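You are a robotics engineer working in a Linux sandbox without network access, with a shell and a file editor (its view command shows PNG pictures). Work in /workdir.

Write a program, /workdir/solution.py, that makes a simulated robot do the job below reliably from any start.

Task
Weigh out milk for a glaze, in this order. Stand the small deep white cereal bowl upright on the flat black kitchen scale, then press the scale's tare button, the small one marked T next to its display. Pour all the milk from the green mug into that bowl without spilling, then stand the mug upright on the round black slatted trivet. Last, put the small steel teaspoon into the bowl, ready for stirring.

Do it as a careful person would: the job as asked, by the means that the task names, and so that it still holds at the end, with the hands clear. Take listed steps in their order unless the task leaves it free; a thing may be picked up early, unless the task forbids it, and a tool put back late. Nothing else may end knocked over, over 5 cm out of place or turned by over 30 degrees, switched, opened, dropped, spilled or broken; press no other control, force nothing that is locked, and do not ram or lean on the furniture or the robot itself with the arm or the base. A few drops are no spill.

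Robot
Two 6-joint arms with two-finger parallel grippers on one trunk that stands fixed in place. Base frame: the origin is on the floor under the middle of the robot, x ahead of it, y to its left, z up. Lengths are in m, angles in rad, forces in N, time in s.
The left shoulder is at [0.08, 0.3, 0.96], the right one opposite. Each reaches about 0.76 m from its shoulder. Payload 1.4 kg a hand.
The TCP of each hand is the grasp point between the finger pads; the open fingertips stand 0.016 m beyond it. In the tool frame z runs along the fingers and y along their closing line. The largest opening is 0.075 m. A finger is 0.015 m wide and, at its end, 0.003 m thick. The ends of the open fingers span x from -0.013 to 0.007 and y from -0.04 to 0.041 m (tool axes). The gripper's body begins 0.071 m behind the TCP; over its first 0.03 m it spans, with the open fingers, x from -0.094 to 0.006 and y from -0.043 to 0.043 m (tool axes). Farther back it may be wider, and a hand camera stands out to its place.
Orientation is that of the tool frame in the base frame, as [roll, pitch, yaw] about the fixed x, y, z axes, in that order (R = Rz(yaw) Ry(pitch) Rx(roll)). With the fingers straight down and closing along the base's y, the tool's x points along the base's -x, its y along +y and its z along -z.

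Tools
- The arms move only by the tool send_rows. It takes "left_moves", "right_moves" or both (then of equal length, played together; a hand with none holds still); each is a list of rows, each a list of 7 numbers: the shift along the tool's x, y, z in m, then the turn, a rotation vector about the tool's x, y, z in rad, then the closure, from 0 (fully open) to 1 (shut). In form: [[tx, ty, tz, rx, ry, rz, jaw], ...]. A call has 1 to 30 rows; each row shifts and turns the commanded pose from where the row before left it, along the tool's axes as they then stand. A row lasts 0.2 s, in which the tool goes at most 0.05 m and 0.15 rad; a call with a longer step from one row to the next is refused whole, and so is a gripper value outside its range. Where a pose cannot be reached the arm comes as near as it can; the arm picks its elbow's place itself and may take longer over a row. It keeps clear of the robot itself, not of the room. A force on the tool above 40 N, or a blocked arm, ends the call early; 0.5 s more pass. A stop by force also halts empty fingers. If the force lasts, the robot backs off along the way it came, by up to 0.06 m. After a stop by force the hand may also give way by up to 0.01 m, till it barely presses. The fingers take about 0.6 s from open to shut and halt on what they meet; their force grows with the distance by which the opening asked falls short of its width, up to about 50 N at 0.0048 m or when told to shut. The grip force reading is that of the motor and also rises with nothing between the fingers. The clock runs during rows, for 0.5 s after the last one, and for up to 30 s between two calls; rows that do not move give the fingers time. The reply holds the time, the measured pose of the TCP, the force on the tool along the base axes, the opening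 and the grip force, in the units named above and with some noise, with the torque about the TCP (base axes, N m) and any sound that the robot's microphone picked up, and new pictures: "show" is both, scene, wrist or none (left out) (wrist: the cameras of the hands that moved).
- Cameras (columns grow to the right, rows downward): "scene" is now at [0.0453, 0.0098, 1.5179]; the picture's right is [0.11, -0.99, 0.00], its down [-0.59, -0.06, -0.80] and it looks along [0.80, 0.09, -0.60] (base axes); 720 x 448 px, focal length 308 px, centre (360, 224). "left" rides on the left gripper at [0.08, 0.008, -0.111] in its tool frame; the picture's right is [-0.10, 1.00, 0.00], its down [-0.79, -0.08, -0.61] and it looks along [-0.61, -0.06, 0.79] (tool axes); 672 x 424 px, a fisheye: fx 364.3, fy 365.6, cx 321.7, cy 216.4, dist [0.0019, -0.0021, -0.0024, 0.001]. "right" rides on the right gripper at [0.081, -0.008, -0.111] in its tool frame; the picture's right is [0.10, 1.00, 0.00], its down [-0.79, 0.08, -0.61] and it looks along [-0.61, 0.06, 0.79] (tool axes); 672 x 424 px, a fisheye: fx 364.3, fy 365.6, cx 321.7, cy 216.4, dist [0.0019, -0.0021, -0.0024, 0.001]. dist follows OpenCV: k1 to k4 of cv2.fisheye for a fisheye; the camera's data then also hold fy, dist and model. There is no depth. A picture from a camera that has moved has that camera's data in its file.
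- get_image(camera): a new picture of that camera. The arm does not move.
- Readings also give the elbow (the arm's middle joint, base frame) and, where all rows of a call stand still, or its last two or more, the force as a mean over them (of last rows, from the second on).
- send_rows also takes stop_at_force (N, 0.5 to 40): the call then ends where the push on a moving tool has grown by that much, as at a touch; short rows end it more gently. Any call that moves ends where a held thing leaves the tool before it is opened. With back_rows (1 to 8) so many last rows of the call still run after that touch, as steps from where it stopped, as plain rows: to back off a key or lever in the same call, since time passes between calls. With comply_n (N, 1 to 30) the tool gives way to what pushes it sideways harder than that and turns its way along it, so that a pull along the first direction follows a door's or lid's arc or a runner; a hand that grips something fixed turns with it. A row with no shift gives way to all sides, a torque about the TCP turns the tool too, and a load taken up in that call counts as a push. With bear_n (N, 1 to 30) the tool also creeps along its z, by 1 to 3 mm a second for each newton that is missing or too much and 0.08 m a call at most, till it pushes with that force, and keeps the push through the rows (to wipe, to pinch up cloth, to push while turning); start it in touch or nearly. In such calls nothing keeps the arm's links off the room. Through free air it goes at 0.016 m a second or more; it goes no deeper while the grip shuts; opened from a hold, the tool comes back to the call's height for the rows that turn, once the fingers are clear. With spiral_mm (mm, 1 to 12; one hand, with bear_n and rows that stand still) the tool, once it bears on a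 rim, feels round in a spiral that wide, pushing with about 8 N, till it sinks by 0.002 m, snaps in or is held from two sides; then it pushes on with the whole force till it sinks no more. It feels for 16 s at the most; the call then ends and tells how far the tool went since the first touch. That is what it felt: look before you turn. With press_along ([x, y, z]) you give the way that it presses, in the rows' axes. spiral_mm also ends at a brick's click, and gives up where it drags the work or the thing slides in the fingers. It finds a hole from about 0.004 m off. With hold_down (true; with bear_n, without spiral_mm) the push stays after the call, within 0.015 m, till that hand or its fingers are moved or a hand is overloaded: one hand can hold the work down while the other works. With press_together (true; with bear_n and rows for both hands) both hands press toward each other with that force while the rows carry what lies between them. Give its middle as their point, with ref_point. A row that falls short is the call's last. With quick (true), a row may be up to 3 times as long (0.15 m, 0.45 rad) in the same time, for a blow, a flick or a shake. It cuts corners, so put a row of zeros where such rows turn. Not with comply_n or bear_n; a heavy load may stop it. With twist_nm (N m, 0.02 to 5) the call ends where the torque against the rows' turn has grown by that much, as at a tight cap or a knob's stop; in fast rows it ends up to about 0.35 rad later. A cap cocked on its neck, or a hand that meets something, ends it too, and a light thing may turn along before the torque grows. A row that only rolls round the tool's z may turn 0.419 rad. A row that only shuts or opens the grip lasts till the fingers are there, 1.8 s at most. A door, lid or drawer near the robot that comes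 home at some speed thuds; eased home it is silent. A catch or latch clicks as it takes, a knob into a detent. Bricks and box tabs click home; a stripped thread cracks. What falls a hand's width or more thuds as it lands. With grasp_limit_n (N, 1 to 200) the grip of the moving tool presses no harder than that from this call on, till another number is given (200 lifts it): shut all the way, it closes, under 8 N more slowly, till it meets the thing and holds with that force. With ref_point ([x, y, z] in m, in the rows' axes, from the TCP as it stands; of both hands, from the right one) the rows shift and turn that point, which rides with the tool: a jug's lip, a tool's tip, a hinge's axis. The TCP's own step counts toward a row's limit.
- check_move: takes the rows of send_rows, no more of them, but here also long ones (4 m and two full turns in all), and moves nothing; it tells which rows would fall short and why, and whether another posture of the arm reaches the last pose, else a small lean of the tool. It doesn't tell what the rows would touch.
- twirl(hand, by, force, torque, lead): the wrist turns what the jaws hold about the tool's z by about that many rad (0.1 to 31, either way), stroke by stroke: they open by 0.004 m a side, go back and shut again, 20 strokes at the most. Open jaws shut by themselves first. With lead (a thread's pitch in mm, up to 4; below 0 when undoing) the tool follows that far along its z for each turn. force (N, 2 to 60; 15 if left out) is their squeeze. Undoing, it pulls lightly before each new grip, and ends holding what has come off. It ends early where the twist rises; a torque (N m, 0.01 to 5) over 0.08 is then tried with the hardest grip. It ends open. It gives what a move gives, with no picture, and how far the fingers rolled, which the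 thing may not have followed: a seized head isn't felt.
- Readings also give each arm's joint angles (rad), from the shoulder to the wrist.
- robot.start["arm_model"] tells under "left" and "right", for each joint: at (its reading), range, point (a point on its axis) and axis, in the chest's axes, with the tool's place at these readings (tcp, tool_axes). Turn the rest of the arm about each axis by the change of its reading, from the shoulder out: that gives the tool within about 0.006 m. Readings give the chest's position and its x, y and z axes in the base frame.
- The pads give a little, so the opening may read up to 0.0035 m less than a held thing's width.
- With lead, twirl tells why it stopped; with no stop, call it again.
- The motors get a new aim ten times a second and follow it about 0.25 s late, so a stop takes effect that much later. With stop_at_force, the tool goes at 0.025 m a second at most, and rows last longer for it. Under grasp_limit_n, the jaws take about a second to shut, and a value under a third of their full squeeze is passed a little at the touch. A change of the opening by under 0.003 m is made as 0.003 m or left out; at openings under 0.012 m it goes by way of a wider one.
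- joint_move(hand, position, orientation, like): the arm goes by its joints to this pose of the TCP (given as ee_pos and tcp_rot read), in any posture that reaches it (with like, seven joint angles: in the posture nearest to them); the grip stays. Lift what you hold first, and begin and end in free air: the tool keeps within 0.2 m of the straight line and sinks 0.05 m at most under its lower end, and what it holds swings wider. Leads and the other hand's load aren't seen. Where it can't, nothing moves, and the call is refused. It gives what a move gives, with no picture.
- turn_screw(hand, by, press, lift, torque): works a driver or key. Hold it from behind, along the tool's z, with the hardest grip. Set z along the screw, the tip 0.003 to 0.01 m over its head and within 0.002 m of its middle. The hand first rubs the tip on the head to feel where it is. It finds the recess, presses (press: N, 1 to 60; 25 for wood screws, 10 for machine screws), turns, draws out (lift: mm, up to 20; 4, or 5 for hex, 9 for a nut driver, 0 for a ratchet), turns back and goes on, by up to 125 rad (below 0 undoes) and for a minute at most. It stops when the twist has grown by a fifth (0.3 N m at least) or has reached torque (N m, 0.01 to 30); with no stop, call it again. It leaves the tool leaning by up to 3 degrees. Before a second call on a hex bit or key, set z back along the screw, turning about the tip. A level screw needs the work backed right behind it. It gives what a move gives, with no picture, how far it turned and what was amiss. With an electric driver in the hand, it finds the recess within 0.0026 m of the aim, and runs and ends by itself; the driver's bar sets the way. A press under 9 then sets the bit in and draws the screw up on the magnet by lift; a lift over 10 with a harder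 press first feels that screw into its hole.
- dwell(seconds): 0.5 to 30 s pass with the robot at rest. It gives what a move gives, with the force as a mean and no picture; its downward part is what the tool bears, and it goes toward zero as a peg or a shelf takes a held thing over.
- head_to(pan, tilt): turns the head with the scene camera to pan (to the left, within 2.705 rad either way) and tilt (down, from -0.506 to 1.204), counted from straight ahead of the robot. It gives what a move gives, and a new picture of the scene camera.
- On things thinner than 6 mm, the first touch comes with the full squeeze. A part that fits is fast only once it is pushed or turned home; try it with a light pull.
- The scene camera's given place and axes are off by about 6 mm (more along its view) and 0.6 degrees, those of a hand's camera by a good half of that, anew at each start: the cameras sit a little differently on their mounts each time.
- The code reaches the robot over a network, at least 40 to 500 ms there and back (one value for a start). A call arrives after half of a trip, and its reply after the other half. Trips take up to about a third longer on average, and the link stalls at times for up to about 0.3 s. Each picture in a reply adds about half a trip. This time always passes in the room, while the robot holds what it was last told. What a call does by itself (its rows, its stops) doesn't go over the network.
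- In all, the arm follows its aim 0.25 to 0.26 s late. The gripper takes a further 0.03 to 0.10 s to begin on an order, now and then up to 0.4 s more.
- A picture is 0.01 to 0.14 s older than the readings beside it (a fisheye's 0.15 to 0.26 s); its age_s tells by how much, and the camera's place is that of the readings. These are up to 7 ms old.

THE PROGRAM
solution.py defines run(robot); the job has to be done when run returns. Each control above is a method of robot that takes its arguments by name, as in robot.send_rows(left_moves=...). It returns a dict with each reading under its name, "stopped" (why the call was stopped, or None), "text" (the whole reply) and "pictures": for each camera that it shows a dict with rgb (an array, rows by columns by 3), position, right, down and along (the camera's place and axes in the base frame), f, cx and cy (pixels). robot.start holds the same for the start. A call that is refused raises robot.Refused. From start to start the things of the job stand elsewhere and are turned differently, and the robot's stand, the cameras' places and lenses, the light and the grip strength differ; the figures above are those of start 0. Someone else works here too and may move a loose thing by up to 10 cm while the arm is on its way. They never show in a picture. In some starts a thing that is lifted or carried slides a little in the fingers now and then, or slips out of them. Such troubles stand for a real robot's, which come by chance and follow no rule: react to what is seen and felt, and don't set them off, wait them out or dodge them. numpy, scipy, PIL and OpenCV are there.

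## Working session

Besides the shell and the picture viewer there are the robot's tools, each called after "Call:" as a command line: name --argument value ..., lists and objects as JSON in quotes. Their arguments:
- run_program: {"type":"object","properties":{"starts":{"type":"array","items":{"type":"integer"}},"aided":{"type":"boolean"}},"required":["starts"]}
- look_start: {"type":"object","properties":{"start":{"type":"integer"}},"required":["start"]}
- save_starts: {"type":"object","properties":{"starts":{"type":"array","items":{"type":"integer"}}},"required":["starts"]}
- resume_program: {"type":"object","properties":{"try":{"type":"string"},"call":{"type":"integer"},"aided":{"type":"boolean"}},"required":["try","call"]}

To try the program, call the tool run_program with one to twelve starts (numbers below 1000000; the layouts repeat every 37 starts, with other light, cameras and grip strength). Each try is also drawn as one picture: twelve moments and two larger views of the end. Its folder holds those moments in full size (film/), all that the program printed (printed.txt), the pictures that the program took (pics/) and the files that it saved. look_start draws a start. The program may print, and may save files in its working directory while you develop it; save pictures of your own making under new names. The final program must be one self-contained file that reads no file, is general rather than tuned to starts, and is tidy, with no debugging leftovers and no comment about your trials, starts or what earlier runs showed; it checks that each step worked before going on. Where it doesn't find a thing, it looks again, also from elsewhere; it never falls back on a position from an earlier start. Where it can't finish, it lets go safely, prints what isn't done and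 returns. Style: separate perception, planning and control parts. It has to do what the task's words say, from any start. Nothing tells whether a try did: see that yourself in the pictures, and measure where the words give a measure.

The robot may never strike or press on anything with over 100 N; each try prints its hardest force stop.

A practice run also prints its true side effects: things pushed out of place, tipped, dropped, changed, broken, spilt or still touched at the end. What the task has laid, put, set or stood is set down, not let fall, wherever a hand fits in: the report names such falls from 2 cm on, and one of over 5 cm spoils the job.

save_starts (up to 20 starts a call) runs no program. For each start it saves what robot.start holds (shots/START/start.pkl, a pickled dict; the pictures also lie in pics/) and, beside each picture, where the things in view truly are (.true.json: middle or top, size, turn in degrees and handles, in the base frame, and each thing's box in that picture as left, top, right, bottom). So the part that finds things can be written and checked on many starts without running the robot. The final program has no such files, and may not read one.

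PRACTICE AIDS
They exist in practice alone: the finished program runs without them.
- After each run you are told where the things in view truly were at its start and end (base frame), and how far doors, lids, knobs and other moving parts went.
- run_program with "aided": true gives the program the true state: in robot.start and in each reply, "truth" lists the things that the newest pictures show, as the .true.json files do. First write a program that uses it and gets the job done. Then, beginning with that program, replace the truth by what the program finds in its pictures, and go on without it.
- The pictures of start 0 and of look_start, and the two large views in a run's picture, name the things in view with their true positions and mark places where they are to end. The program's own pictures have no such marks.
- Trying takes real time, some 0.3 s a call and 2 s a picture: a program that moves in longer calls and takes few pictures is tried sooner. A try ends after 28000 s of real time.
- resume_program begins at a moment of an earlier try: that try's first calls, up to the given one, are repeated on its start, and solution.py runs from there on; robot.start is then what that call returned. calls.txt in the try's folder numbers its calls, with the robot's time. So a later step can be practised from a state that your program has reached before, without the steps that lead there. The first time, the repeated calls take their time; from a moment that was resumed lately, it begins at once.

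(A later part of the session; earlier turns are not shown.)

```bash
cd /workdir; cat src/c_find.py; cat dev/t_q4.py dev/t_q4b.py dev/p_spoon.py dev/t_spg.py; cat dev/build.sh; ls runs | tail -5; ls runs/046* 
```

```text
SPOON_BOWL_AT = 0.047
SPOON_REACH = 0.73
SPOON_SCORE = 0.15


def spoon_scores(belief, picture, places, yaws):
    """For each pose, how much a spoon's shape stands out from the table round it, as steel or as a
    dark line. Shapes that run on beyond the spoon's ends count less."""
    gap = max(0.003, 2.5 / picture.camera.pixels_per_metre(places.mean(0)))
    x = np.linspace(-0.066, 0.066, 23)
    half, z = np.interp(x, SPOON[:, 0], SPOON[:, 1]), np.interp(x, SPOON[:, 0], SPOON[:, 2])
    lines = [np.column_stack([x, y, z]) for y in (-half - gap, -0.6 * half, 0 * half, 0.6 * half, half + gap)]
    ends = [SPOON[end] * [1, 0, 1] + [sign * (gap + extra), 0, 0]
            for sign, end in ((-1, 0), (1, -1)) for extra in (0.002, 0.008, 0.016)]
    shape, beyond = placed(np.vstack(lines), places, yaws), placed(np.array(ends), places, yaws)
    ridge, overrun = -0.1, 0.0
    for kind in ("steel", "dark"):
        across, seen = (array.reshape(len(places), 5, -1) for array in picture.values(kind, shape))
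        flanks = across[:, [0, 4]]
        ridge = np.clip(across[:, 1:4] - flanks.max(1, keepdims=True), ridge, 0.3)
        table = np.median(flanks, axis=(1, 2))[:, None]
        overrun = np.clip(picture.values(kind, beyond)[0] - table - 0.08, overrun, 0.3)
    ridge = ridge.mean(1) * seen.all(1)
    overrun *= belief.gaps(beyond, ["table", "spoon"]) > 0.012
    return 0.5 * (ridge[:, x < 0.026].mean(1) + ridge[:, x > 0.026].mean(1)) - 0.7 * overrun.mean(1)


def find_spoon(belief, picture, region):
    """The pose of the teaspoon within a region, or None. Patches of steel suggest where its bowl is;
    those on other things, or far beyond the arm's reach, do not count."""
    grid = table_grid(region, 0.003)
    steel, seen = picture.values("steel", grid + 0.01 * UP)
    patches = (cv2.GaussianBlur(steel, (0, 0), 2.5) - cv2.GaussianBlur(steel, (0, 0), 7)) * seen
    peaks = (patches == cv2.dilate(patches, np.ones((7, 7)))) & (patches > 0.03)
    centres = grid[peaks][np.argsort(-patches[peaks])]
    centres = centres[belief.unhidden(centres + 0.01 * UP, picture.camera.pose.p, OUTLINED)]

    def best_near(guess, step, yaw_step, yaw_count):
        _, centre, yaw = guess
        steps = np.array(list(product(range(-2, 3), range(-2, 3), range(-yaw_count, yaw_count + 1))))
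        yaws, centres = yaw + yaw_step * steps[:, 2], centre + step * steps * [1, 1, 0]
        places = centres - SPOON_BOWL_AT * np.column_stack([np.cos(yaws), np.sin(yaws), 0 * yaws])
        scores = spoon_scores(belief, picture, places, yaws) - (places[:, 0] > SPOON_REACH)
        k = np.argmax(scores)
        return scores[k], centres[k], yaws[k]

    guesses = [best_near((0.0, centre, 0.0), 0.004, rad(4), 45) for centre in centres[:40]]
    guesses = [best_near(best_near(guess, 0.002, rad(1.5), 4), 0.0007, rad(0.5), 3)
               for guess in sorted(guesses, key=lambda guess: -guess[0])[:4]]
    score, centre, yaw = max(guesses, key=lambda guess: guess[0], default=(0.0, None, None))
    return upright(centre - SPOON_BOWL_AT * heading(yaw), yaw) if score > SPOON_SCORE else None


def steel_in_bowl(belief, picture):
    """The share of the white bowl's mouth through which something thin and dark shows."""
    steps = np.arange(-0.062, 0.0621, 0.001)
    grid = np.stack(np.meshgrid(steps, steps, [BOWL_H]), axis=-1)[:, :, 0]
    values, seen = picture.values("bright", belief.thing("bowl") @ grid)
    inside = seen & (np.hypot(grid[..., 0], grid[..., 1]) < 0.058)
    strokes = cv2.morphologyEx(np.where(inside, values, values.min()), cv2.MORPH_BLACKHAT, np.ones((25, 25), np.uint8))
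    return float(np.sum(inside & (strokes > 0.15)) / max(inside.sum(), 1))


HANDLE_YAWS = rad(np.arange(-180, 180, 2))


def handle_votes(belief, picture):
    """For each way that the mug may face, how well the picture shows a handle there: as green
    where it would stand out from the mug, and as a lighter band where it would lie before it."""
    mug, eye = belief.thing("mug"), picture.camera.pose.p
    points = mug @ placed(spread(MUG_HANDLE, 14, closed=False), np.zeros((1, 3)), HANDLE_YAWS - mug.yaw)
    glaze, seen = picture.values("glaze", points)
    stands_out = seen & belief.unhidden(points, eye, ("mug", "bowl"), behind=0.12)
    before = seen & ~stands_out & belief.unhidden(points, eye, ("mug", "bowl")) & (points[..., 2] > mug.p[2] + 0.05)
    aside = 0.011 * unit(np.cross(UP, mug.p - eye))
    left, middle, right = (picture.values("bright", points + k * aside)[0] for k in (-1, 0, 1))
    band = np.clip((middle - np.maximum(left, right)) / 0.1, -0.3, 1) * (glaze > 0)
    return (np.clip(glaze / 0.12, -1, 1) * stands_out + (band - 0.2) * before).sum(1)


def handle_yaw(votes):
    """The way that the mug faces, by the votes of its pictures, or None if they do not tell."""
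    weights = np.exp(0.5 * (votes - votes.max()))
    mean = weights @ np.exp(1j * HANDLE_YAWS) / weights.sum()
    return float(np.angle(mean)) if votes.max() > -2 and abs(mean) > 0.99 else None


def display_width(belief, picture):
    """The share of the scale's display that its text spans, or None if the display is not in plain view."""
    xs, ys = np.linspace(-0.45, 0.45, 91), np.linspace(-0.33, 0.33, 16)
    grid = np.stack(np.meshgrid(xs * DISPLAY_W, ys * DISPLAY_D, [0.0]), axis=-1)[:, :, 0]
    points = belief.thing("scale") @ (grid + DISPLAY_AT)
    values, seen = picture.values("bright", points)
    seen &= belief.unhidden(points, picture.camera.pose.p, ("mug", "bowl"))
    strokes = cv2.morphologyEx(values, cv2.MORPH_BLACKHAT, np.ones((1, 17), np.uint8))
    ink = np.sort(strokes, axis=0)[-2]
    width = float(np.ptp(xs[ink >= 0.35 * ink.max()]))
    return width if seen.all() and ink.max() > 0.12 and width > 0.38 else None
from harn import *
import glob,os
rows=[]
for d in sorted(glob.glob('/workdir/runs/0[3-9]*')):
    if not os.path.exists(d+'/log.pkl'): continue
    L=pickle.load(open(d+'/log.pkl','rb'))
    if 'arm_model' not in L[0][2] or L[0][2]['t']>0.1: continue
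    for side in SIDES:
        K=Kinematics(L[0][2],side); cmd=read_pose(L[0][2],side)
        for i,(n,k,r) in enumerate(L):
            if n=='joint_move' and k['hand']==side: cmd=Pose(k['position'],Rotation.from_euler('xyz',k['orientation']).as_matrix())
            for row in k.get(side+'_moves',[]): cmd=cmd@Pose(row[:3],turn(row[3:6]))
            if n=='send_rows' and side+'_moves' in k and not r.get('stopped'):
                q,s=K.solve(cmd); qr=read_joints(r,side)
                if q[3]>rad(70): rows.append((os.path.basename(d),side,i,dg(q),dg(qr),r[side+'_moment']))
            if r.get('stopped'): cmd=read_pose(r,side)
pickle.dump(rows,open('/tmp/q4.pkl','wb'))
by={}
for r in rows:
    key=(r[0],r[1],int(np.round(r[4][5]/70)))
    if key not in by or r[3][3]-r[4][3]>by[key][3][3]-by[key][4][3] and r[3][3]-r[4][3]>1.6 or (by[key][3][3]-by[key][4][3]<=1.6 and r[3][3]>by[key][3][3]): by[key]=r
for r in sorted(by.values(),key=lambda r:(r[1],r[4][5])):
    if r[3][3]>79 or r[3][3]-r[4][3]>1.6: print(r[0],r[1][0],r[2],'read',r[4][1:],'lag4 %.1f'%(r[3][3]-r[4][3]),r[5])
from harn import *
import glob,os
rows=pickle.load(open('/tmp/q4.pkl','rb')); out=[]
class R: pass
best={}
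for r in rows:
    if r[1]=='left' and r[3][3]>79 and r[0]>='041':
        k=r[0]; sc=(r[3][3]-r[4][3])*10*(r[3][3]-r[4][3]>2)+r[4][3]
        if k not in best or sc>best[k][0]: best[k]=(sc,r)
for _,r in best.values():
    cks=sorted(glob.glob(f'/workdir/runs/{r[0]}/ck_*lay_spoon.pkl'))
    if not cks: continue
    st=pickle.load(open(cks[0],'rb')); link=R(); link.reply=st['reply']; B=Belief(link); B.mean=st['mean']; B.last_joints={}
    P=Planner('left',B); q=rad(r[4]); qt=P.kinematics.solve(P.pose_at(q))[0]
    m=B.mean[B.block['left']]
    out.append((dg(qt)[3],r[0],'read',r[4][1:],'true',dg(qt)[1:],'lag %.1f'%(r[3][3]-r[4][3]),'off',dg(m[1:4]),'flex',m[6:9].round(3),'tool',dg(m[9:12])))
for o in sorted(out,key=lambda o:o[0]): print(*o[1:])
Job.TRIES=3
def _sb(self):
    self.survey(*OUTLINED,"spoon"); arm=self.left
    arm.grip(0.0,7.5); say('EMPTY',mm(arm.opening)); arm.open(FULL_OPENING)
    self.view(arm,"scale",60); self.view(arm,"bowl",65,-15,-50); arm.park()
Job.stand_bowl=_sb
Job.press_tare=Job.pour_milk=Job.stand_mug=lambda self:None
from lay import *
for k in range(37):
    B,T=world(k); L,R=Planner('left',B),Planner('right',B)
    spot=bowl_spot(B); B.put('bowl',upright(spot)); B.put('mug',B.thing('trivet').shifted(.018*UP))
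    g=plan_spoon_grasp(L); P=B.thing('spoon')@g; y=P.R[:,1]
    o=[k,'near up',dg(np.arcsin(-np.sign(y[0])*y[2])),'lean',dg(np.arcsin(g.R[2,0]))]
    B.forget('spoon'); B.anchor['spoon']=g.inverse(); B.carrier['spoon']='left'
    try:
        r=B.thing('bowl')@plan_spoon_rest(L); s=r@g.inverse(); print(*o,'slope',dg(np.arcsin(-s.R[2,0])),'pitch',dg(np.arcsin(-r.R[2,2])),'tip',mm(r@FINGERTIP-spot),'sp tip',mm(s@[.07,0,.01]-spot),'tilt',dg(s.tilt),'m',mm(L.margin(r)),flush=True)
    except Setback as e: print(*o,e)
#!/bin/bash
# usage: build.sh ['python config line']
cd /workdir; bash dev/mk.sh; python - "$1" <<'P'
import sys
open('solution.py','w').write(open('dev/sol.py').read()+open('dev/hooks.py').read().replace('#CONFIG',sys.argv[1]))
P
python -m py_compile solution.py && python -m pyflakes dev/sol.py 2>/dev/null; true
046_start62
046_start63
046_start64
046_start65
046_start66
runs/046_start57:
calls.txt
ck_000_begin.pkl
ck_004_stand_bowl.pkl
ck_036_press_tare.pkl
ck_052_pour_milk.pkl
ck_074_pour_milk.pkl
ck_094_stand_mug.pkl
ck_111_lay_spoon.pkl
ck_120_lay_spoon.pkl
ck_144_lay_spoon.pkl
film
film.png
log.pkl
ov_005.jpg
ov_007.jpg
ov_010.jpg
ov_013.jpg
ov_016.jpg
ov_022.jpg
ov_023.jpg
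ov_026.jpg
ov_027.jpg
ov_036.jpg
ov_038.jpg
ov_041.jpg
ov_045.jpg
ov_049.jpg
ov_053.jpg
ov_055.jpg
ov_058.jpg
ov_060.jpg
ov_062.jpg
ov_066.jpg
ov_068.jpg
ov_072.jpg
ov_075.jpg
ov_076.jpg
ov_078.jpg
ov_079.jpg
ov_081.jpg
ov_082.jpg
ov_084.jpg
ov_085.jpg
ov_088.jpg
ov_092.jpg
ov_095.jpg
ov_096.jpg
ov_100.jpg
ov_101.jpg
ov_111.jpg
ov_112.jpg
ov_114.jpg
ov_120.jpg
ov_121.jpg
ov_123.jpg
ov_144.jpg
ov_146.jpg
ov_148.jpg
ov_151.jpg
ov_153.jpg
ov_164.jpg
ov_165.jpg
ov_168.jpg
ov_169.jpg
ov_174.jpg
pics
printed.txt
solution.py
trace.txt

runs/046_start58:
calls.txt
ck_000_begin.pkl
ck_004_stand_bowl.pkl
ck_036_press_tare.pkl
ck_053_pour_milk.pkl
ck_124_pour_milk.pkl
ck_145_stand_mug.pkl
ck_161_lay_spoon.pkl
film
film.png
log.pkl
ov_005.jpg
ov_007.jpg
ov_009.jpg
ov_012.jpg
ov_014.jpg
ov_022.jpg
ov_023.jpg
ov_026.jpg
ov_027.jpg
ov_036.jpg
ov_038.jpg
ov_041.jpg
ov_043.jpg
ov_050.jpg
ov_054.jpg
ov_056.jpg
ov_059.jpg
ov_062.jpg
ov_064.jpg
ov_080.jpg
ov_083.jpg
ov_085.jpg
ov_089.jpg
ov_093.jpg
ov_109.jpg
ov_112.jpg
ov_116.jpg
ov_118.jpg
ov_122.jpg
ov_125.jpg
ov_126.jpg
ov_128.jpg
ov_129.jpg
ov_131.jpg
ov_132.jpg
ov_134.jpg
ov_135.jpg
ov_138.jpg
ov_143.jpg
ov_146.jpg
ov_147.jpg
ov_151.jpg
ov_152.jpg
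ov_161.jpg
ov_162.jpg
ov_164.jpg
ov_174.jpg
ov_175.jpg
ov_178.jpg
ov_179.jpg
ov_184.jpg
pics
printed.txt
solution.py
trace.txt

runs/046_start59:
calls.txt
ck_000_begin.pkl
ck_004_stand_bowl.pkl
ck_037_press_tare.pkl
ck_051_pour_milk.pkl
ck_096_pour_milk.pkl
ck_118_stand_mug.pkl
ck_135_lay_spoon.pkl
film
film.png
log.pkl
ov_005.jpg
ov_007.jpg
ov_009.jpg
ov_012.jpg
ov_016.jpg
ov_023.jpg
ov_024.jpg
ov_027.jpg
ov_028.jpg
ov_037.jpg
ov_039.jpg
ov_042.jpg
ov_044.jpg
ov_048.jpg
ov_052.jpg
ov_054.jpg
ov_057.jpg
ov_061.jpg
ov_065.jpg
ov_079.jpg
ov_082.jpg
ov_086.jpg
ov_090.jpg
ov_094.jpg
ov_097.jpg
ov_098.jpg
ov_101.jpg
ov_102.jpg
ov_104.jpg
ov_105.jpg
ov_107.jpg
ov_108.jpg
ov_111.jpg
ov_116.jpg
ov_119.jpg
ov_120.jpg
ov_124.jpg
ov_125.jpg
ov_135.jpg
ov_136.jpg
ov_138.jpg
ov_148.jpg
ov_149.jpg
ov_154.jpg
ov_155.jpg
ov_160.jpg
pics
printed.txt
solution.py
trace.txt

runs/046_start60:
calls.txt
ck_000_begin.pkl
ck_004_stand_bowl.pkl
ck_036_press_tare.pkl
ck_051_pour_milk.pkl
ck_103_pour_milk.pkl
ck_109_pour_milk.pkl
ck_139_pour_milk.pkl
ck_142_pour_milk.pkl
ck_174_pour_milk.pkl
ck_196_stand_mug.pkl
ck_212_lay_spoon.pkl
film
film.png
log.pkl
ov_005.jpg
ov_007.jpg
ov_010.jpg
ov_013.jpg
ov_016.jpg
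ov_022.jpg
ov_023.jpg
ov_026.jpg
ov_027.jpg
ov_036.jpg
ov_038.jpg
ov_041.jpg
ov_044.jpg
ov_048.jpg
ov_052.jpg
ov_054.jpg
ov_057.jpg
ov_062.jpg
ov_066.jpg
ov_083.jpg
ov_086.jpg
ov_090.jpg
ov_094.jpg
ov_101.jpg
ov_104.jpg
ov_105.jpg
ov_107.jpg
ov_108.jpg
ov_109.jpg
ov_110.jpg
ov_112.jpg
ov_122.jpg
ov_124.jpg
ov_127.jpg
ov_131.jpg
ov_133.jpg
ov_137.jpg
ov_140.jpg
ov_141.jpg
ov_142.jpg
ov_143.jpg
ov_145.jpg
ov_155.jpg
ov_157.jpg
ov_160.jpg
ov_164.jpg
ov_167.jpg
ov_172.jpg
ov_175.jpg
ov_176.jpg
ov_179.jpg
ov_180.jpg
ov_182.jpg
ov_183.jpg
ov_185.jpg
ov_186.jpg
ov_189.jpg
ov_194.jpg
ov_197.jpg
ov_198.jpg
ov_202.jpg
ov_203.jpg
ov_212.jpg
ov_213.jpg
ov_215.jpg
ov_227.jpg
ov_228.jpg
ov_231.jpg
ov_232.jpg
ov_237.jpg
pics
printed.txt
solution.py
trace.txt

runs/046_start61:
calls.txt
ck_000_begin.pkl
ck_004_stand_bowl.pkl
ck_019_stand_bowl.pkl
ck_053_press_tare.pkl
ck_071_pour_milk.pkl
ck_089_pour_milk.pkl
ck_110_stand_mug.pkl
ck_126_lay_spoon.pkl
film
film.png
log.pkl
ov_005.jpg
ov_007.jpg
ov_010.jpg
ov_013.jpg
ov_019.jpg
ov_020.jpg
ov_022.jpg
ov_025.jpg
ov_028.jpg
ov_032.jpg
ov_039.jpg
ov_040.jpg
ov_043.jpg
ov_044.jpg
ov_053.jpg
ov_055.jpg
ov_058.jpg
ov_062.jpg
ov_068.jpg
ov_072.jpg
ov_074.jpg
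ov_077.jpg
ov_081.jpg
ov_083.jpg
ov_087.jpg
ov_090.jpg
ov_091.jpg
ov_093.jpg
ov_094.jpg
ov_096.jpg
ov_097.jpg
ov_099.jpg
ov_100.jpg
ov_103.jpg
ov_108.jpg
ov_111.jpg
ov_112.jpg
ov_116.jpg
ov_117.jpg
ov_126.jpg
ov_127.jpg
ov_129.jpg
ov_139.jpg
ov_140.jpg
ov_144.jpg
ov_145.jpg
ov_150.jpg
pics
printed.txt
solution.py
trace.txt

runs/046_start62:
calls.txt
ck_000_begin.pkl
ck_004_stand_bowl.pkl
ck_020_stand_bowl.pkl
ck_053_press_tare.pkl
ck_068_pour_milk.pkl
ck_111_pour_milk.pkl
ck_132_stand_mug.pkl
ck_148_lay_spoon.pkl
ck_157_lay_spoon.pkl
ck_166_lay_spoon.pkl
ck_175_lay_spoon.pkl
ck_184_lay_spoon.pkl
film
film.png
log.pkl
ov_005.jpg
ov_007.jpg
ov_010.jpg
ov_014.jpg
ov_020.jpg
ov_021.jpg
ov_023.jpg
ov_026.jpg
ov_029.jpg
ov_032.jpg
ov_039.jpg
ov_040.jpg
ov_043.jpg
ov_044.jpg
ov_053.jpg
ov_055.jpg
ov_058.jpg
ov_061.jpg
ov_065.jpg
ov_069.jpg
ov_071.jpg
ov_074.jpg
ov_077.jpg
ov_082.jpg
ov_095.jpg
ov_098.jpg
ov_101.jpg
ov_103.jpg
ov_109.jpg
ov_112.jpg
ov_113.jpg
ov_115.jpg
ov_116.jpg
ov_118.jpg
ov_119.jpg
ov_121.jpg
ov_122.jpg
ov_125.jpg
ov_130.jpg
ov_133.jpg
ov_134.jpg
ov_138.jpg
ov_139.jpg
ov_148.jpg
ov_149.jpg
ov_151.jpg
ov_157.jpg
ov_158.jpg
ov_160.jpg
ov_166.jpg
ov_167.jpg
ov_169.jpg
ov_175.jpg
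ov_176.jpg
ov_178.jpg
ov_184.jpg
ov_185.jpg
ov_187.jpg
ov_193.jpg
ov_194.jpg
pics
printed.txt
solution.py
trace.txt

runs/046_start63:
calls.txt
ck_000_begin.pkl
ck_004_stand_bowl.pkl
ck_038_press_tare.pkl
ck_057_pour_milk.pkl
ck_102_pour_milk.pkl
ck_123_stand_mug.pkl
ck_140_lay_spoon.pkl
film
film.png
log.pkl
ov_005.jpg
ov_007.jpg
ov_009.jpg
ov_012.jpg
ov_015.jpg
ov_024.jpg
ov_025.jpg
ov_028.jpg
ov_029.jpg
ov_038.jpg
ov_040.jpg
ov_043.jpg
ov_049.jpg
ov_054.jpg
ov_058.jpg
ov_060.jpg
ov_063.jpg
ov_067.jpg
ov_070.jpg
ov_083.jpg
ov_086.jpg
ov_090.jpg
ov_092.jpg
ov_100.jpg
ov_103.jpg
ov_104.jpg
ov_106.jpg
ov_107.jpg
ov_109.jpg
ov_110.jpg
ov_112.jpg
ov_113.jpg
ov_116.jpg
ov_121.jpg
ov_124.jpg
ov_125.jpg
ov_129.jpg
ov_130.jpg
ov_140.jpg
ov_141.jpg
ov_143.jpg
ov_156.jpg
ov_157.jpg
ov_162.jpg
ov_163.jpg
ov_168.jpg
pics
printed.txt
solution.py
trace.txt

runs/046_start64:
calls.txt
ck_000_begin.pkl
ck_004_stand_bowl.pkl
ck_019_stand_bowl.pkl
ck_053_press_tare.pkl
ck_069_pour_milk.pkl
ck_090_pour_milk.pkl
ck_110_stand_mug.pkl
ck_127_lay_spoon.pkl
ck_150_lay_spoon.pkl
film
film.png
log.pkl
ov_005.jpg
ov_007.jpg
ov_010.jpg
ov_013.jpg
ov_019.jpg
ov_020.jpg
ov_022.jpg
ov_025.jpg
ov_028.jpg
ov_031.jpg
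ov_039.jpg
ov_040.jpg
ov_043.jpg
ov_044.jpg
ov_053.jpg
ov_055.jpg
ov_058.jpg
ov_060.jpg
ov_066.jpg
ov_070.jpg
ov_072.jpg
ov_075.jpg
ov_078.jpg
ov_080.jpg
ov_088.jpg
ov_091.jpg
ov_092.jpg
ov_094.jpg
ov_095.jpg
ov_097.jpg
ov_098.jpg
ov_100.jpg
ov_101.jpg
ov_104.jpg
ov_108.jpg
ov_111.jpg
ov_112.jpg
ov_116.jpg
ov_117.jpg
ov_127.jpg
ov_128.jpg
ov_130.jpg
ov_150.jpg
ov_152.jpg
ov_154.jpg
ov_157.jpg
ov_159.jpg
ov_170.jpg
ov_171.jpg
ov_174.jpg
ov_175.jpg
ov_180.jpg
pics
printed.txt
solution.py
trace.txt

runs/046_start65:
calls.txt
ck_000_begin.pkl
ck_004_stand_bowl.pkl
ck_038_press_tare.pkl
ck_056_pour_milk.pkl
ck_077_pour_milk.pkl
ck_099_stand_mug.pkl
ck_116_lay_spoon.pkl
film
film.png
log.pkl
ov_005.jpg
ov_007.jpg
ov_010.jpg
ov_013.jpg
ov_016.jpg
ov_024.jpg
ov_025.jpg
ov_028.jpg
ov_029.jpg
ov_038.jpg
ov_040.jpg
ov_043.jpg
ov_047.jpg
ov_053.jpg
ov_057.jpg
ov_059.jpg
ov_062.jpg
ov_066.jpg
ov_070.jpg
ov_075.jpg
ov_078.jpg
ov_079.jpg
ov_082.jpg
ov_083.jpg
ov_085.jpg
ov_086.jpg
ov_088.jpg
ov_089.jpg
ov_092.jpg
ov_097.jpg
ov_100.jpg
ov_101.jpg
ov_105.jpg
ov_106.jpg
ov_116.jpg
ov_117.jpg
ov_119.jpg
ov_130.jpg
ov_131.jpg
ov_135.jpg
ov_136.jpg
ov_141.jpg
pics
printed.txt
solution.py
trace.txt

runs/046_start66:
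calls.txt
ck_000_begin.pkl
ck_004_stand_bowl.pkl
ck_039_press_tare.pkl
ck_057_pour_milk.pkl
ck_074_pour_milk.pkl
ck_094_stand_mug.pkl
ck_110_lay_spoon.pkl
film
film.png
log.pkl
ov_005.jpg
ov_007.jpg
ov_010.jpg
ov_014.jpg
ov_017.jpg
ov_025.jpg
ov_026.jpg
ov_029.jpg
ov_030.jpg
ov_039.jpg
ov_041.jpg
ov_044.jpg
ov_046.jpg
ov_054.jpg
ov_058.jpg
ov_060.jpg
ov_063.jpg
ov_066.jpg
ov_068.jpg
ov_072.jpg
ov_075.jpg
ov_076.jpg
ov_078.jpg
ov_079.jpg
ov_081.jpg
ov_082.jpg
ov_084.jpg
ov_085.jpg
ov_088.jpg
ov_092.jpg
ov_095.jpg
ov_096.jpg
ov_100.jpg
ov_101.jpg
ov_110.jpg
ov_111.jpg
ov_113.jpg
ov_129.jpg
ov_130.jpg
ov_134.jpg
ov_135.jpg
ov_140.jpg
pics
printed.txt
solution.py
trace.txt
```

```bash
cd /workdir/dev; export OMP_NUM_THREADS=1; python t_q4.py | tail -50; echo; python t_q4b.py; cat harn.py | head -40; cat t_j.py; cat ../runs/046_start62/trace.txt | sed -n 148,162p | cut -c1-250
```

```text
046_start64 l 138 read [ 50.2  45.6  86.8  98.7 -61.4] lag4 0.0 [-0.03, -0.04, -0.02]
040_start15 l 24 read [ 51.3  44.2  86.1 100.9 -61.2] lag4 0.3 [-0.04, 0.02, 0.02]
039_start15 l 18 read [ 53.   45.8  86.  101.4 -60.8] lag4 0.3 [0.06, 0.03, -0.05]
040_start14 l 24 read [ 51.9  45.1  86.  103.  -60.8] lag4 0.2 [-0.02, 0.01, 0.0]
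040_start22 l 23 read [ 57.2  34.3  86.6 106.1 -59.5] lag4 -0.4 [0.0, 0.02, 0.04]
040_start27 l 29 read [ 51.1  43.6  86.3 100.4 -56.6] lag4 -0.1 [-0.06, 0.03, 0.02]
046_start60 l 218 read [ 59.9  32.4  84.8 107.9 -55.3] lag4 0.9 [-0.08, 0.05, -0.02]
041_start28 l 19 read [ 62.   29.9  79.3 111.4 -55.1] lag4 0.4 [0.01, 0.07, -0.04]
033_start2 l 176 read [ 56.9  28.2  86.6 116.4 -54.1] lag4 0.4 [-0.08, 0.01, 0.03]
033_start14 l 162 read [ 57.5  28.   88.  111.7 -54. ] lag4 -0.6 [0.07, 0.02, 0.01]
040_start23 l 19 read [ 61.3  30.1  84.1 110.3 -52.4] lag4 0.1 [-0.02, 0.02, -0.02]
033_start32 l 105 read [-15.1  89.1  79.6  86.7  -5.9] lag4 0.5 [0.05, -0.07, 0.07]
046_start58 l 48 read [25.1 34.4 83.6 88.  -3.1] lag4 -0.4 [0.03, -0.08, 0.0]
040_start15 l 25 read [39.3 32.9 80.  87.3 12.7] lag4 0.3 [0.05, 0.05, 0.01]
045_start53 l 8 read [44.8 31.4 75.1 76.9 29. ] lag4 1.6 [0.1, -0.09, -0.02]
039_start14 l 10 read [36.1 45.7 68.6 76.7 29.7] lag4 1.6 [0.11, -0.04, 0.01]
042_start14 l 10 read [35.8 46.3 68.1 76.7 29.7] lag4 2.1 [0.03, 0.02, 0.03]
045_start48 l 173 read [50.2 45.4 85.8 79.4 63.9] lag4 0.3 [0.0, -0.04, 0.04]
040_start17 l 16 read [56.6 33.3 83.1 75.3 66.1] lag4 0.4 [0.08, 0.01, -0.11]
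045_start54 l 212 read [63.8 27.9 85.2 76.8 66.7] lag4 -0.4 [-0.02, 0.03, 0.01]
046_start57 l 129 read [51.3 44.7 80.9 80.2 71.6] lag4 5.3 [0.14, -0.73, 0.03]
038_start2 l 12 read [62.3 28.5 86.9 70.1 78.6] lag4 0.5 [0.13, -0.15, -0.08]
045_start47 l 31 read [49.8 28.2 79.4 98.7 88.6] lag4 1.5 [-0.08, -0.25, -0.05]
033_start32 l 170 read [60.3 29.6 87.7 69.7 93.6] lag4 -0.3 [0.11, 0.04, -0.01]
036_start32 l 109 read [59.7 31.6 86.9 70.  94.1] lag4 0.5 [0.09, 0.04, -0.04]
043_start41 l 140 read [60.1 33.6 85.2 75.8 95.5] lag4 0.2 [0.01, 0.0, 0.0]
040_start36 l 26 read [53.5 34.5 79.4 77.  96.4] lag4 -0.2 [0.05, -0.09, -0.02]
042_start36 l 26 read [53.6 35.  79.3 77.1 98.3] lag4 0.0 [0.02, -0.08, 0.02]
037_start2 l 34 read [ 57.9  30.   86.7  90.1 103.3] lag4 0.7 [-0.06, -0.06, -0.06]
045_start53 l 165 read [ 47.4  52.5  86.5  77.5 105.5] lag4 0.0 [-0.01, 0.01, -0.01]
046_start62 l 188 read [ 54.2  35.9  72.5  75.  106.5] lag4 13.3 [-0.33, -1.61, -0.04]
037_start2 l 53 read [ 62.   28.6  85.4  99.7 107. ] lag4 2.0 [0.03, -0.04, -0.05]
046_start61 l 135 read [ 50.9  45.4  86.3  77.6 111.3] lag4 -0.1 [0.05, 0.02, 0.02]
043_start42 l 119 read [ 52.6  42.3  85.2  76.2 112.2] lag4 0.9 [0.01, -0.02, -0.01]
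039_start5 l 24 read [ 51.3  46.3  85.9  74.4 113. ] lag4 0.4 [-0.01, -0.05, 0.03]
045_start49 l 210 read [ 53.   38.1  78.7  75.1 116.5] lag4 7.3 [-0.04, -0.9, -0.03]
045_start52 r 83 read [ 38.7  44.8  83.4  33.8 -80.4] lag4 0.2 [-0.04, 0.03, 0.01]
046_start60 r 88 read [ 46.7  40.   81.2  35.2 -77.4] lag4 -0.4 [-0.08, -0.04, -0.05]
036_start1 r 82 read [ 48.7  28.2  85.2  37.4 -74. ] lag4 -0.2 [-0.07, -0.01, -0.01]
039_start15 r 57 read [-15.7  89.6  79.2  86.2  -6.9] lag4 0.3 [-0.05, -0.1, -0.03]
045_start48 r 29 read [-15.6  89.1  79.3  86.5  -6.7] lag4 0.0 [-0.1, -0.06, -0.02]
041_start36 r 47 read [-15.4  89.2  79.4  86.7  -6.4] lag4 0.5 [-0.04, -0.01, -0.05]
043_start45 r 65 read [-14.5  89.1  78.8  86.5  -6.4] lag4 0.6 [-0.01, -0.07, -0.04]
039_start31 r 32 read [-15.9  89.8  78.7  86.8  -6.2] lag4 0.7 [-0.04, -0.04, -0.05]
036_start1 r 74 read [ 49.5  31.4  68.8 148.4  53.2] lag4 1.8 [0.08, -0.02, 0.03]
045_start53 r 96 read [ 49.4  31.   75.2 154.2  68.2] lag4 1.9 [0.07, 0.02, 0.06]
045_start50 r 78 read [ 55.4  26.9  82.2 151.6  71.2] lag4 -1.2 [0.05, -0.02, 0.06]
045_start52 r 75 read [ 49.5  30.   81.7 148.6  72.1] lag4 -0.6 [0.0, -0.04, 0.05]
046_start62 r 76 read [ 54.5  32.5  81.8 151.9  73.5] lag4 -1.2 [0.09, 0.01, 0.01]
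045_start49 r 98 read [ 49.8  38.2  85.9 151.   86.9] lag4 0.4 [0.12, -0.05, -0.01]

046_start62 read [ 54.2  35.9  72.5  75.  106.5] true [ 54.9  35.6  78.5  75.9 111.4] lag 13.3 off [-0.5  0.6  5.6] flex [0.022 0.009 0.042] tool [ 0.3 -0.  -1.4]
046_start65 read [ 61.2  30.8  79.9 107.8 -62.2] true [ 60.   32.2  78.9 107.6 -63.4] lag 0.6 off [-0.5 -0.5 -0.7] flex [ 0.025 -0.002  0.001] tool [ 0.3 -0.3  0.4]
041_start28 read [ 63.   29.   79.6 111.4 -55. ] true [ 61.7  29.8  79.6 110.6 -56.7] lag 0.0 off [-0.7  0.1  0.2] flex [0.001 0.009 0.001] tool [ 0.3 -0.7  0.4]
042_start36 read [53.6 35.  79.3 77.1 98.3] true [54.6 32.1 80.7 79.1 96.4] lag 0.0 off [-0.4  0.3 -0.3] flex [-0.006  0.014  0.004] tool [ 0.  -0.1  0.8]
045_start49 read [ 53.   38.1  78.7  75.1 116.5] true [ 53.3  38.4  82.   76.  115.4] lag 7.3 off [-0.7  0.9  3.5] flex [0.017 0.011 0.022] tool [0.4 0.4 0.5]
043_start43 read [ 56.8  33.4  85.4 105.4 -78.5] true [ 55.6  34.6  82.1 104.9 -73.9] lag -0.9 off [-0.5 -0.3 -2.9] flex [ 0.019 -0.009 -0.016] tool [ 0.2 -0.2 -1.4]
046_start66 read [ 60.4  31.8  82.3 105.5 -68.3] true [ 60.5  31.   82.6 105.6 -66.7] lag 1.1 off [ 0.1  0.  -0.5] flex [ 0.    -0.015 -0.009] tool [ 0.3 -0.2 -0.6]
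042_start15 read [ 43.   49.   86.3 100.4 -69.2] true [ 40.3  52.2  83.2 101.1 -70.9] lag -0.1 off [-0.6 -0.3 -1. ] flex [-0.     0.008  0.004] tool [-0.5 -0.3  0.5]
045_start55 read [ 59.7  28.   84.1 105.5 -79.7] true [ 59.2  28.2  83.5 104.2 -79.3] lag -0.9 off [-0.4 -1.1 -0.1] flex [ 0.03  -0.01   0.013] tool [ 0.1 -0.2 -0.2]
045_start48 read [50.2 45.4 85.8 79.4 63.9] true [49.5 46.1 84.6 77.6 61.8] lag 0.3 off [-0.4 -0.  -1. ] flex [ 0.013  0.015 -0.002] tool [0.4 0.2 0.7]
046_start60 read [ 60.   31.7  85.2 107.9 -55.6] true [ 58.6  33.9  84.6 106.7 -53.2] lag 0.2 off [-0.   0.2  0.1] flex [-0.013  0.008 -0.002] tool [ 0.2 -0.1 -0.7]
045_start54 read [63.8 27.9 85.2 76.8 66.7] true [61.9 31.  84.7 75.8 67.5] lag -0.4 off [-0.7  0.6  1. ] flex [0.005 0.005 0.009] tool [ 0.4  0.  -0.1]
043_start42 read [ 52.6  42.3  85.2  76.2 112.2] true [ 52.7  41.1  84.8  77.3 114.8] lag 0.9 off [-0.8  0.3 -1.3] flex [ 0.007  0.016 -0.002] tool [ 0.2  0.2 -0.7]
041_start18 read [ 61.4  27.3  87.6 104.1 -79.5] true [ 59.3  30.5  85.8 102.9 -79. ] lag -1.4 off [-0.4  0.3 -0.5] flex [-0.006  0.011 -0.003] tool [-0.  -0.1 -0.2]
043_start46 read [ 58.4  35.2  85.9 104.1 -67.4] true [ 56.4  38.2  85.8 102.9 -69.5] lag 0.1 off [0.3 0.7 0.6] flex [-0.024  0.007  0.006] tool [ 0.1 -0.3  0.6]
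046_start64 read [ 50.2  45.6  86.8  98.7 -61.4] true [ 48.5  48.   85.8 100.9 -66.8] lag 0.0 off [-1.1  0.6 -0.3] flex [ 0.019  0.016 -0.002] tool [-0.1  0.1  1.6]
042_start14 read [ 52.3  46.1  86.7 101.7 -64.8] true [ 50.8  47.8  86.  100.8 -66.6] lag -0.5 off [-0.6  0.5 -0.5] flex [-0.008  0.017 -0.   ] tool [ 0.1 -0.4  0.5]
042_start28 read [ 63.2  30.   82.1 106.7 -64.3] true [ 65.   24.7  86.  105.9 -66.3] lag 0.4 off [-0.8 -0.1  0.7] flex [0.006 0.01  0.008] tool [ 0.7 -0.6  0.5]
046_start58 read [ 58.8  34.2  85.4 101.  -78.8] true [ 58.4  33.9  86.  102.8 -76.3] lag 0.6 off [-0.8  0.9 -0.6] flex [-0.003  0.033  0.002] tool [ 0.  -0.2 -0.9]
045_start50 read [ 54.1  37.7  86.1 102.7 -85.8] true [ 54.1  36.7  86.1 102.2 -84.8] lag 0.1 off [-0.5  0.  -1.3] flex [ 0.014  0.004 -0.006] tool [ 0.3 -0.  -0.3]
045_start53 read [ 48.2  48.5  86.7  76.9 111.2] true [ 48.8  46.6  86.1  75.9 111.6] lag -0.5 off [-1.3  0.5 -2.5] flex [ 0.04   0.02  -0.015] tool [-0.2  0.1 -0.1]
043_start41 read [60.1 33.6 85.2 75.8 95.5] true [60.3 32.4 86.2 77.6 96.1] lag 0.2 off [-0.7  0.3 -0.1] flex [ 0.02   0.006 -0.004] tool [ 0.1 -0.2 -0.1]
045_start52 read [ 49.6  47.8  86.7  99.7 -69.2] true [ 49.5  46.4  86.2 101.4 -70.1] lag -0.3 off [-1.5  0.3 -1.7] flex [ 0.041 -0.016 -0.016] tool [ 0.3 -0.2  0.1]
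041_start36 read [ 27.6  70.1  86.5  97.9 -72.3] true [ 26.6  70.9  86.3  99.6 -75.3] lag 0.1 off [-0.5  0.3 -0.2] flex [-0.002  0.01  -0.001] tool [-0.   0.1  0.8]
046_start63 read [ 52.7  42.7  85.4 100.8 -64.3] true [ 53.2  41.1  86.9 102.9 -65.6] lag 1.3 off [-0.5 -0.2  0.4] flex [ 0.021 -0.003  0.007] tool [0.2 0.1 0.2]
046_start57 read [51.3 44.7 80.9 80.2 71.6] true [53.  41.2 87.  79.3 70.7] lag 5.3 off [-1.3  0.3  3.3] flex [0.011 0.064 0.036] tool [-0.9  0.2  0.5]
046_start59 read [ 56.1  38.4  85.7 104.5 -63.4] true [ 55.4  39.3  87.2 102.3 -60.1] lag 0.5 off [-0.3 -0.1  1.4] flex [0.028 0.003 0.014] tool [ 0.  -0.2 -1. ]
045_start47 read [ 52.   45.1  83.6  99.  -69.4] true [ 51.7  45.5  87.4 100.2 -69.6] lag 3.4 off [-0.9  1.2  2.9] flex [ 0.018 -0.011  0.001] tool [ 0.3  0.  -0. ]
046_start61 read [ 50.9  45.4  86.3  77.6 111.3] true [ 52.1  42.8  87.5  75.8 115.1] lag -0.1 off [ 0.  -0.1 -0.3] flex [ 0.015  0.011 -0.003] tool [ 0.1  0.3 -1.1]
041_start10 read [ 54.4  41.   83.2 100.4 -62.7] true [ 55.8  38.3  87.9 101.1 -63.8] lag 3.8 off [ 0.4 -0.3  3.6] flex [-0.007 -0.018  0.015] tool [0.1 0.4 0.1]
042_start10 read [ 49.2  46.   83.8 100.6 -65.8] true [ 50.5  43.6  88.2 101.4 -66.8] lag 2.3 off [ 0.4 -0.3  3.5] flex [-0.007 -0.018  0.014] tool [0.  0.5 0. ]
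042_start22 read [ 51.7  41.7  87.1 104.  -66.2] true [ 50.3  43.4  88.4 102.5 -62.4] lag -0.9 off [-0.7  1.   0.9] flex [-0.011  0.033  0.014] tool [ 0.3  0.2 -1.2]
import pickle,cv2,numpy as np,inspect
from sol import *
NM={'scale':'kitchen scale','bowl':'cereal bowl','mug':'mug','trivet':'trivet','spoon':'teaspoon'}
def tpose(t):
    a=rad(t['yaw']); c=np.array([*t['centre'][:2],t['foot_top_z'][0]])
    return upright(c-(0.019*heading(a) if t['name']=='mug' else 0),a)
def pack(r):
    r=dict(r); r['pictures']={c:{**p,'rgb':cv2.imencode('.png',p['rgb'])[1]} for c,p in r.get('pictures',{}).items()}; return r
def unpack(r):
    r=dict(r); r['pictures']={c:{**p,'rgb':cv2.imdecode(p['rgb'],1)} for c,p in r.get('pictures',{}).items()}; return r
class Rec:
    def __init__(s,robot): s._r=robot; s.start=robot.start; s.Refused=robot.Refused; s.log=[('start',{},pack(robot.start))]; s.truth={t['name']:t for t in robot.start.get('truth',[])}
    def __getattr__(s,n):
        def f(**k):
            r=getattr(s._r,n)(**k); s.log.append((n,k,pack(r))); s.truth.update({t['name']:t for t in r.get('truth') or []})
            for l in r['text'].split('\n'):
                if not l.startswith(('t:','left_','right_','chest','head','left joints','right joints')) and n!='get_image': print(f'    #{len(s.log)-1}>',l[:200])
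            return r
        return f
    def save(s): pickle.dump(s.log,open('log.pkl','wb'))
def load(run): return [(n,k,unpack(r)) for n,k,r in pickle.load(open(f'/workdir/runs/{run}/log.pkl','rb'))]
def overlay(B,pic,names):
    im=cv2.resize(pic.reply['pictures'][pic.source]['rgb'][...,::-1],None,fx=1,fy=1).copy(); im[pic.free<.5]//=2
    for n in names:
        if n=='fingers' or B.knows(n):
            for o,P in B.curves(pic,n):
                for u in o.seen(pic.camera,P)[0]: cv2.circle(im,tuple(np.round(np.clip(u,-1e4,1e4)).astype(int).tolist()),1,(0,0,255),-1)
    return im
def mm(v): return (np.asarray(v)*1000).round(1)
def dg(v): return np.degrees(v).round(1)
from harn import *
import sys,glob
L=pickle.load(open(glob.glob(f'/workdir/runs/{sys.argv[1]}*')[0]+'/log.pkl','rb')); side=sys.argv[2]
K=Kinematics(L[0][2],side); print('straight',dg(K.straight),dg(K.limits).tolist(),K.upper,K.fore,K.link,K.wrist,K.base,K.offset)
cmd=read_pose(L[0][2],side)
for i,(n,k,r) in enumerate(L):
    if n=='joint_move' and k['hand']==side: cmd=Pose(k['position'],Rotation.from_euler('xyz',k['orientation']).as_matrix())
    for row in k.get(side+'_moves',[]): cmd=cmd@Pose(row[:3],turn(row[3:6]))
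    if int(sys.argv[3])<=i<=int(sys.argv[4]) and n=='send_rows' and side+'_moves' in k:
        q,s=K.solve(cmd); print(i,len(k[side+'_moves']),r['t'],'cmd',dg(q),'slack',mm(s),'read-cmd',dg(read_joints(r,side)-q),mm(read_pose(r,side).p-cmd.p),r[side+'_wrist_force'],r['stopped'] and 'STOP')
    if r.get('stopped'): cmd=read_pose(r,side)
[161   279]  withdraw left
[162   281]   lag left [13.4, -1.7, -1.2] [-0.2, 0.3, 0.4, -3.7, -0.1, -0.1] lead [-0.1, -0.8, 0.7, 0.5, -0.3, -0.3]
[165   287]  survey
[166   289]   scene {'scale': 0.82, 'trivet': 0.98, 'bowl': 0.91, 'mug': 0.53} | scale [-11.7, 23.7] 2.3 bowl [-11.9, 24.5] mug [-0.3, 22.4] 1.0 trivet [-1.8, 23.6] spoon [-14.6, 19.6] 2.5
[166   289] ===== lay_spoon
[166   289] take_spoon
[166   289]  survey spoon bowl
[167   290]   scene {'scale': 0.81, 'trivet': 0.98, 'bowl': 0.91, 'mug': 0.56} | scale [-11.7, 23.6] 2.3 bowl [-11.9, 24.4] mug [-0.3, 22.3] 1.0 trivet [-1.9, 23.6] spoon [-14.6, 19.6] 2.5
[167   290]   locate spoon True [514.8, 173.4, 880.0] -79.5 0.27 | scale [-11.7, 23.6] 2.3 bowl [-11.9, 24.4] mug [-0.3, 22.3] 1.0 trivet [-1.9, 23.6] spoon [-14.2, 18.4] 2.5
[167   290]  plan_spoon_grasp pitch 75.6 near finger up 8.0 lean 11.9 (0.0s)
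[168   294]  lag left [44.1, -7.0, 5.8] [-0.1, -0.5, 1.0, -12.2, 0.0, 0.2] lead [0.2, 0.8, -0.6, 0.5, -0.3, 0.3]
[169   294]  left {'scale': 0.1, 'bowl': 0.07} hand [0.0, 0.0, 0.0] 0.0 | scale [-11.7, 23.6] 2.3 bowl [-11.9, 24.4] mug [-0.3, 22.3] 1.0 trivet [-1.9, 23.6] spoon [-14.2, 18.4] 2.5
[169   294]  locate spoon False  | 
Setback: the spoon is not where it was.
[169   294] recover
```

```bash
cd /workdir/dev; cat hooks.py | head -120; ls *.py
```

```text
# ---------------- development hooks ----------------
import pickle, time, functools, traceback, os
NM={'scale':'kitchen scale','bowl':'cereal bowl','mug':'mug','trivet':'trivet','spoon':'teaspoon'}
import builtins
TRACE=[]
def print(*a):
    l=' '.join(map(str,a)); TRACE.append(l)
    if l.startswith(('Setback','Not done','Traceback')): builtins.print(f'[{REC.n}]',l)
def tpose(t):
    a=rad(t['yaw']); c=np.array([*t['centre'][:2],t['foot_top_z'][0]])
    return upright(c-(0.019*heading(a) if t['name']=='mug' else 0),a)
def mm(v): return (np.asarray(v)*1000).round(1).tolist()
def dg(v): return np.degrees(v).round(1).tolist()
def pack(r):
    r=dict(r); r['pictures']={c:{**p,'rgb':cv2.imencode('.png',p['rgb'])[1]} for c,p in r.get('pictures',{}).items()}; return r
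class Rec:
    def __init__(s,robot,base=0): s._r=robot; s.base=base; s.start=robot.start; s.Refused=robot.Refused; s.log=[('start',{},pack(robot.start))]; s.truth={t['name']:t for t in robot.start.get('truth') or []}; s.fresh=s.truth; s.t=0
    @property
    def n(s): return s.base+len(s.log)-1
    def __getattr__(s,n):
        def f(**k):
            try: r=getattr(s._r,n)(**k)
            except s.Refused as e:
                s.log.append(('refused',k,{'text':str(e)})); raise
            s.log.append((n,k,pack(r))); s.fresh={t['name']:t for t in r.get('truth') or []}; s.truth.update(s.fresh); s.t=r.get('t',s.t)
            for l in r['text'].split('\n'):
                if not l.startswith(('t:','left_','right_','chest','head','left joints','right joints')) and n not in('get_image','head_to'): print(f'      #{s.n}>',l[:160])
            return r
        return f
    def save(s): pickle.dump(s.log,open('log.pkl','wb'))
REC=None; DEPTH=[0]; OVER=True
def say(*a): print(f'[{REC.n:3d} {REC.t:5.0f}]'+' '*DEPTH[0],*a)
def show(v):
    if isinstance(v,Arm): return v.side
    if isinstance(v,Pose): return f'{mm(v.p)}'
    if callable(v): return 'f'
    if isinstance(v,np.ndarray): return str(v.round(3).tolist())
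    return str(v)
def trace(cls,name,after=None):
    f=getattr(cls,name)
    @functools.wraps(f)
    def g(self,*a,**k):
        say(name,*map(show,a)); DEPTH[0]+=1
        try:
            r=f(self,*a,**k)
            if after: say('->',after(self,r,*a))
            return r
        finally: DEPTH[0]-=1
    setattr(cls,name,g)
def errs(B):
    o=[]
    for n in NM:
        t=REC.fresh.get(NM[n])
        if B.knows(n) and t:
            P=B.thing(n)
            if n in B.carrier:
                c=P@{'bowl':[0,0,.034],'mug':[.019,0,.0475],'spoon':[0,0,.007]}[n]; o.append(f'{n}* {mm(c-t["centre"])} tilt {dg(P.tilt)}')
            else:
                T=tpose(t); o.append(f'{n} {mm((P.p-T.p)[:2])}'+(f' {dg(wrap(P.yaw-T.yaw))}' if n in('scale','mug','spoon') else ''))
    return ' '.join(o)
def overlay(B,pic):
    if not OVER: return
    im=pic.rgb[...,::-1].astype(np.uint8).copy(); im[pic.free<.5]=im[pic.free<.5]//4*3
    pts=[]
    for n in OUTLINED:
        if B.knows(n): pts+=[o.seen(pic.camera,P)[0] for o,P in B.curves(pic,n)]
    if B.knows('spoon'): pts.append(pic.camera.project(B.thing('spoon')@(SPOON*[1,0,1])))
    if B.knows('mug'): pts.append(pic.camera.project(B.thing('mug')@MUG_HANDLE))
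    if pic.source!='scene': pts+=[o.seen(pic.camera,P)[0][::2] for o,P in B.curves(pic,'fingers')]
    for u in np.vstack(pts) if pts else []: cv2.circle(im,tuple(np.round(np.clip(u,-1e4,1e4)).astype(int).tolist()),1,(0,0,255),-1)
    cv2.putText(im,f'{REC.n} {pic.source}',(5,18),0,.6,(255,255,0),2)
    cv2.imwrite(f'ov_{REC.n:03d}.jpg',im,[1,90])
_update=Belief.update
def update(self,pic):
    h=self.hand(pic.source) if pic.source!='scene' else None
    s=_update(self,pic); overlay(self,pic)
    say(pic.source,{k:round(float(v),2) for k,v in s.items() if v is not None},*(['hand',mm(self.hand(pic.source).p-h.p),dg(norm(h.twist_to(self.hand(pic.source))[:3]))] if h else []),'|',errs(self))
    return s
Belief.update=update
_locate=Belief.locate
def locate(self,pic,name,region):
    r=_locate(self,pic,name,region); overlay(self,pic)
    x=''
    if r: P=self.thing(name); x=f'{mm(P.p)} {dg(P.yaw)} '+('%.2f'%(spoon_scores(self,pic,P.p[None],np.array([P.yaw]))[0] if name=='spoon' else self.support(pic,name)))
    say('locate',name,r,x,'|',errs(self) if r else ''); return r
Belief.locate=locate
def spy(name,fmt):
    f=globals()[name]
    def g(*a,**k):
        t0=time.process_time(); r=f(*a,**k); x=fmt(r,*a)
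        if x is not None: say(name,x,'(%.1fs)'%(time.process_time()-t0))
        return r
    globals()[name]=g
pit=lambda P:dg(np.arcsin(-P.R[2,2]))
spy('steel_in_bowl',lambda r,*a:str(r))
spy('display_width',lambda r,*a:str(r))
spy('handle_yaw',lambda r,v:f'{r and dg(r)} max {v.max():.1f} at {dg(HANDLE_YAWS[np.argmax(v)])}')
spy('plan_bowl_grasp',lambda r,*a:f'pitch {pit(r)}')
spy('plan_press',lambda r,*a:f'{r[0]} pitch {pit(r[1])}')
spy('plan_mug_turn',lambda r,p,*a:f'pitch {pit(r[0])} at {mm(r[0].p)} turn {dg(wrap(r[1].yaw-p.belief.thing("mug").yaw))} move {mm(r[1].p-p.belief.thing("mug").p)}')
spy('plan_set_down',lambda r,p,n,s:f'pitch {pit(r)} lean {dg((r@p.belief.in_hand(n)).tilt)} slide {mm(p.belief.slide(n))}')
spy('plan_spoon_grasp',lambda r,p:f'pitch {pit(r)} near finger up {dg(np.arcsin((lambda y:-np.sign(y[0])*y[2])((p.belief.thing("spoon")@r).R[:,1])))} lean {dg(np.arcsin(r.R[2,0]))}')
spy('plan_spoon_rest',lambda r,p:f'pitch {pit(r)} slope {dg(np.arcsin(-(r@p.belief.in_hand("spoon")).R[2,0]))}')
for n in ['survey','view','find_handle','set_down','withdraw','turn_mug','take_mug','take_spoon','recover','put_all_back','put_all_down']: trace(Job,n)
trace(Job,'reach_for',lambda s,r,arm,name,grasp,o:f'pitch {pit(grasp)} off {mm((s.belief.thing(name)@grasp).inverse()@arm.pose.p)} {dg(norm(arm.pose.twist_to(s.belief.thing(name)@grasp)[:3]))}')
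_lift=Job.lift
def lift(self,arm,name,w,**k):
    if name=='spoon':
        P=self.belief.thing('spoon'); t=REC.truth.get('teaspoon')
        say('tip in spoon frame',mm(P.inverse()@(arm.pose@[0.002,0,0.0175])),'force',self.link.reply['left_wrist_force'],t and t['tilt'])
    _lift(self,arm,name,w,**k)
    t=REC.truth.get(NM[name]); say('true',t and (t['tilt'],t['foot_top_z'][0]))
Job.lift=lift
trace(Job,'lift',lambda s,r,arm,*a:f'opening {mm(arm.opening)} weight {arm.weight:.1f}')
_follow=Arm.follow
def follow(self,*a,**k):
    _follow(self,*a,**k); e=self.aimed.twist_to(self.pose)
    if norm(e[3:])>.008: say('lag',self.side,mm(e[3:]),dg(read_joints(self.link.reply,self.side)-self.aim),'lead',dg(self.lead+self.bias))
ba.py
calib.py
calls.py
ck.py
ed.py
errm.py
exp.py
fing.py
h.py
harn.py
hold.py
hooks.py
kin.py
lay.py
mont.py
ortho.py
p_block.py
p_spoon.py
p_strength.py
p_touch.py
p_wall.py
pics.py
pourtest.py
showcmd.py
sol.py
sol_old.py
solution_018.py
solution_028.py
spoonshape.py
t_bias.py
t_block.py
t_block2.py
t_cam.py
t_disp.py
t_fing.py
t_g.py
t_hand.py
t_in.py
t_j.py
t_j2.py
t_lag.py
t_lean.py
t_mugs.py
t_plan.py
t_pour.py
t_q4.py
t_q4b.py
t_rest.py
t_rim.py
t_scene.py
t_slide.py
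t_sp0.py
t_sp2.py
t_sp3.py
t_sp4.py
t_spg.py
t_spoon.py
t_view.py
tab.py
vis.py
x.py
```

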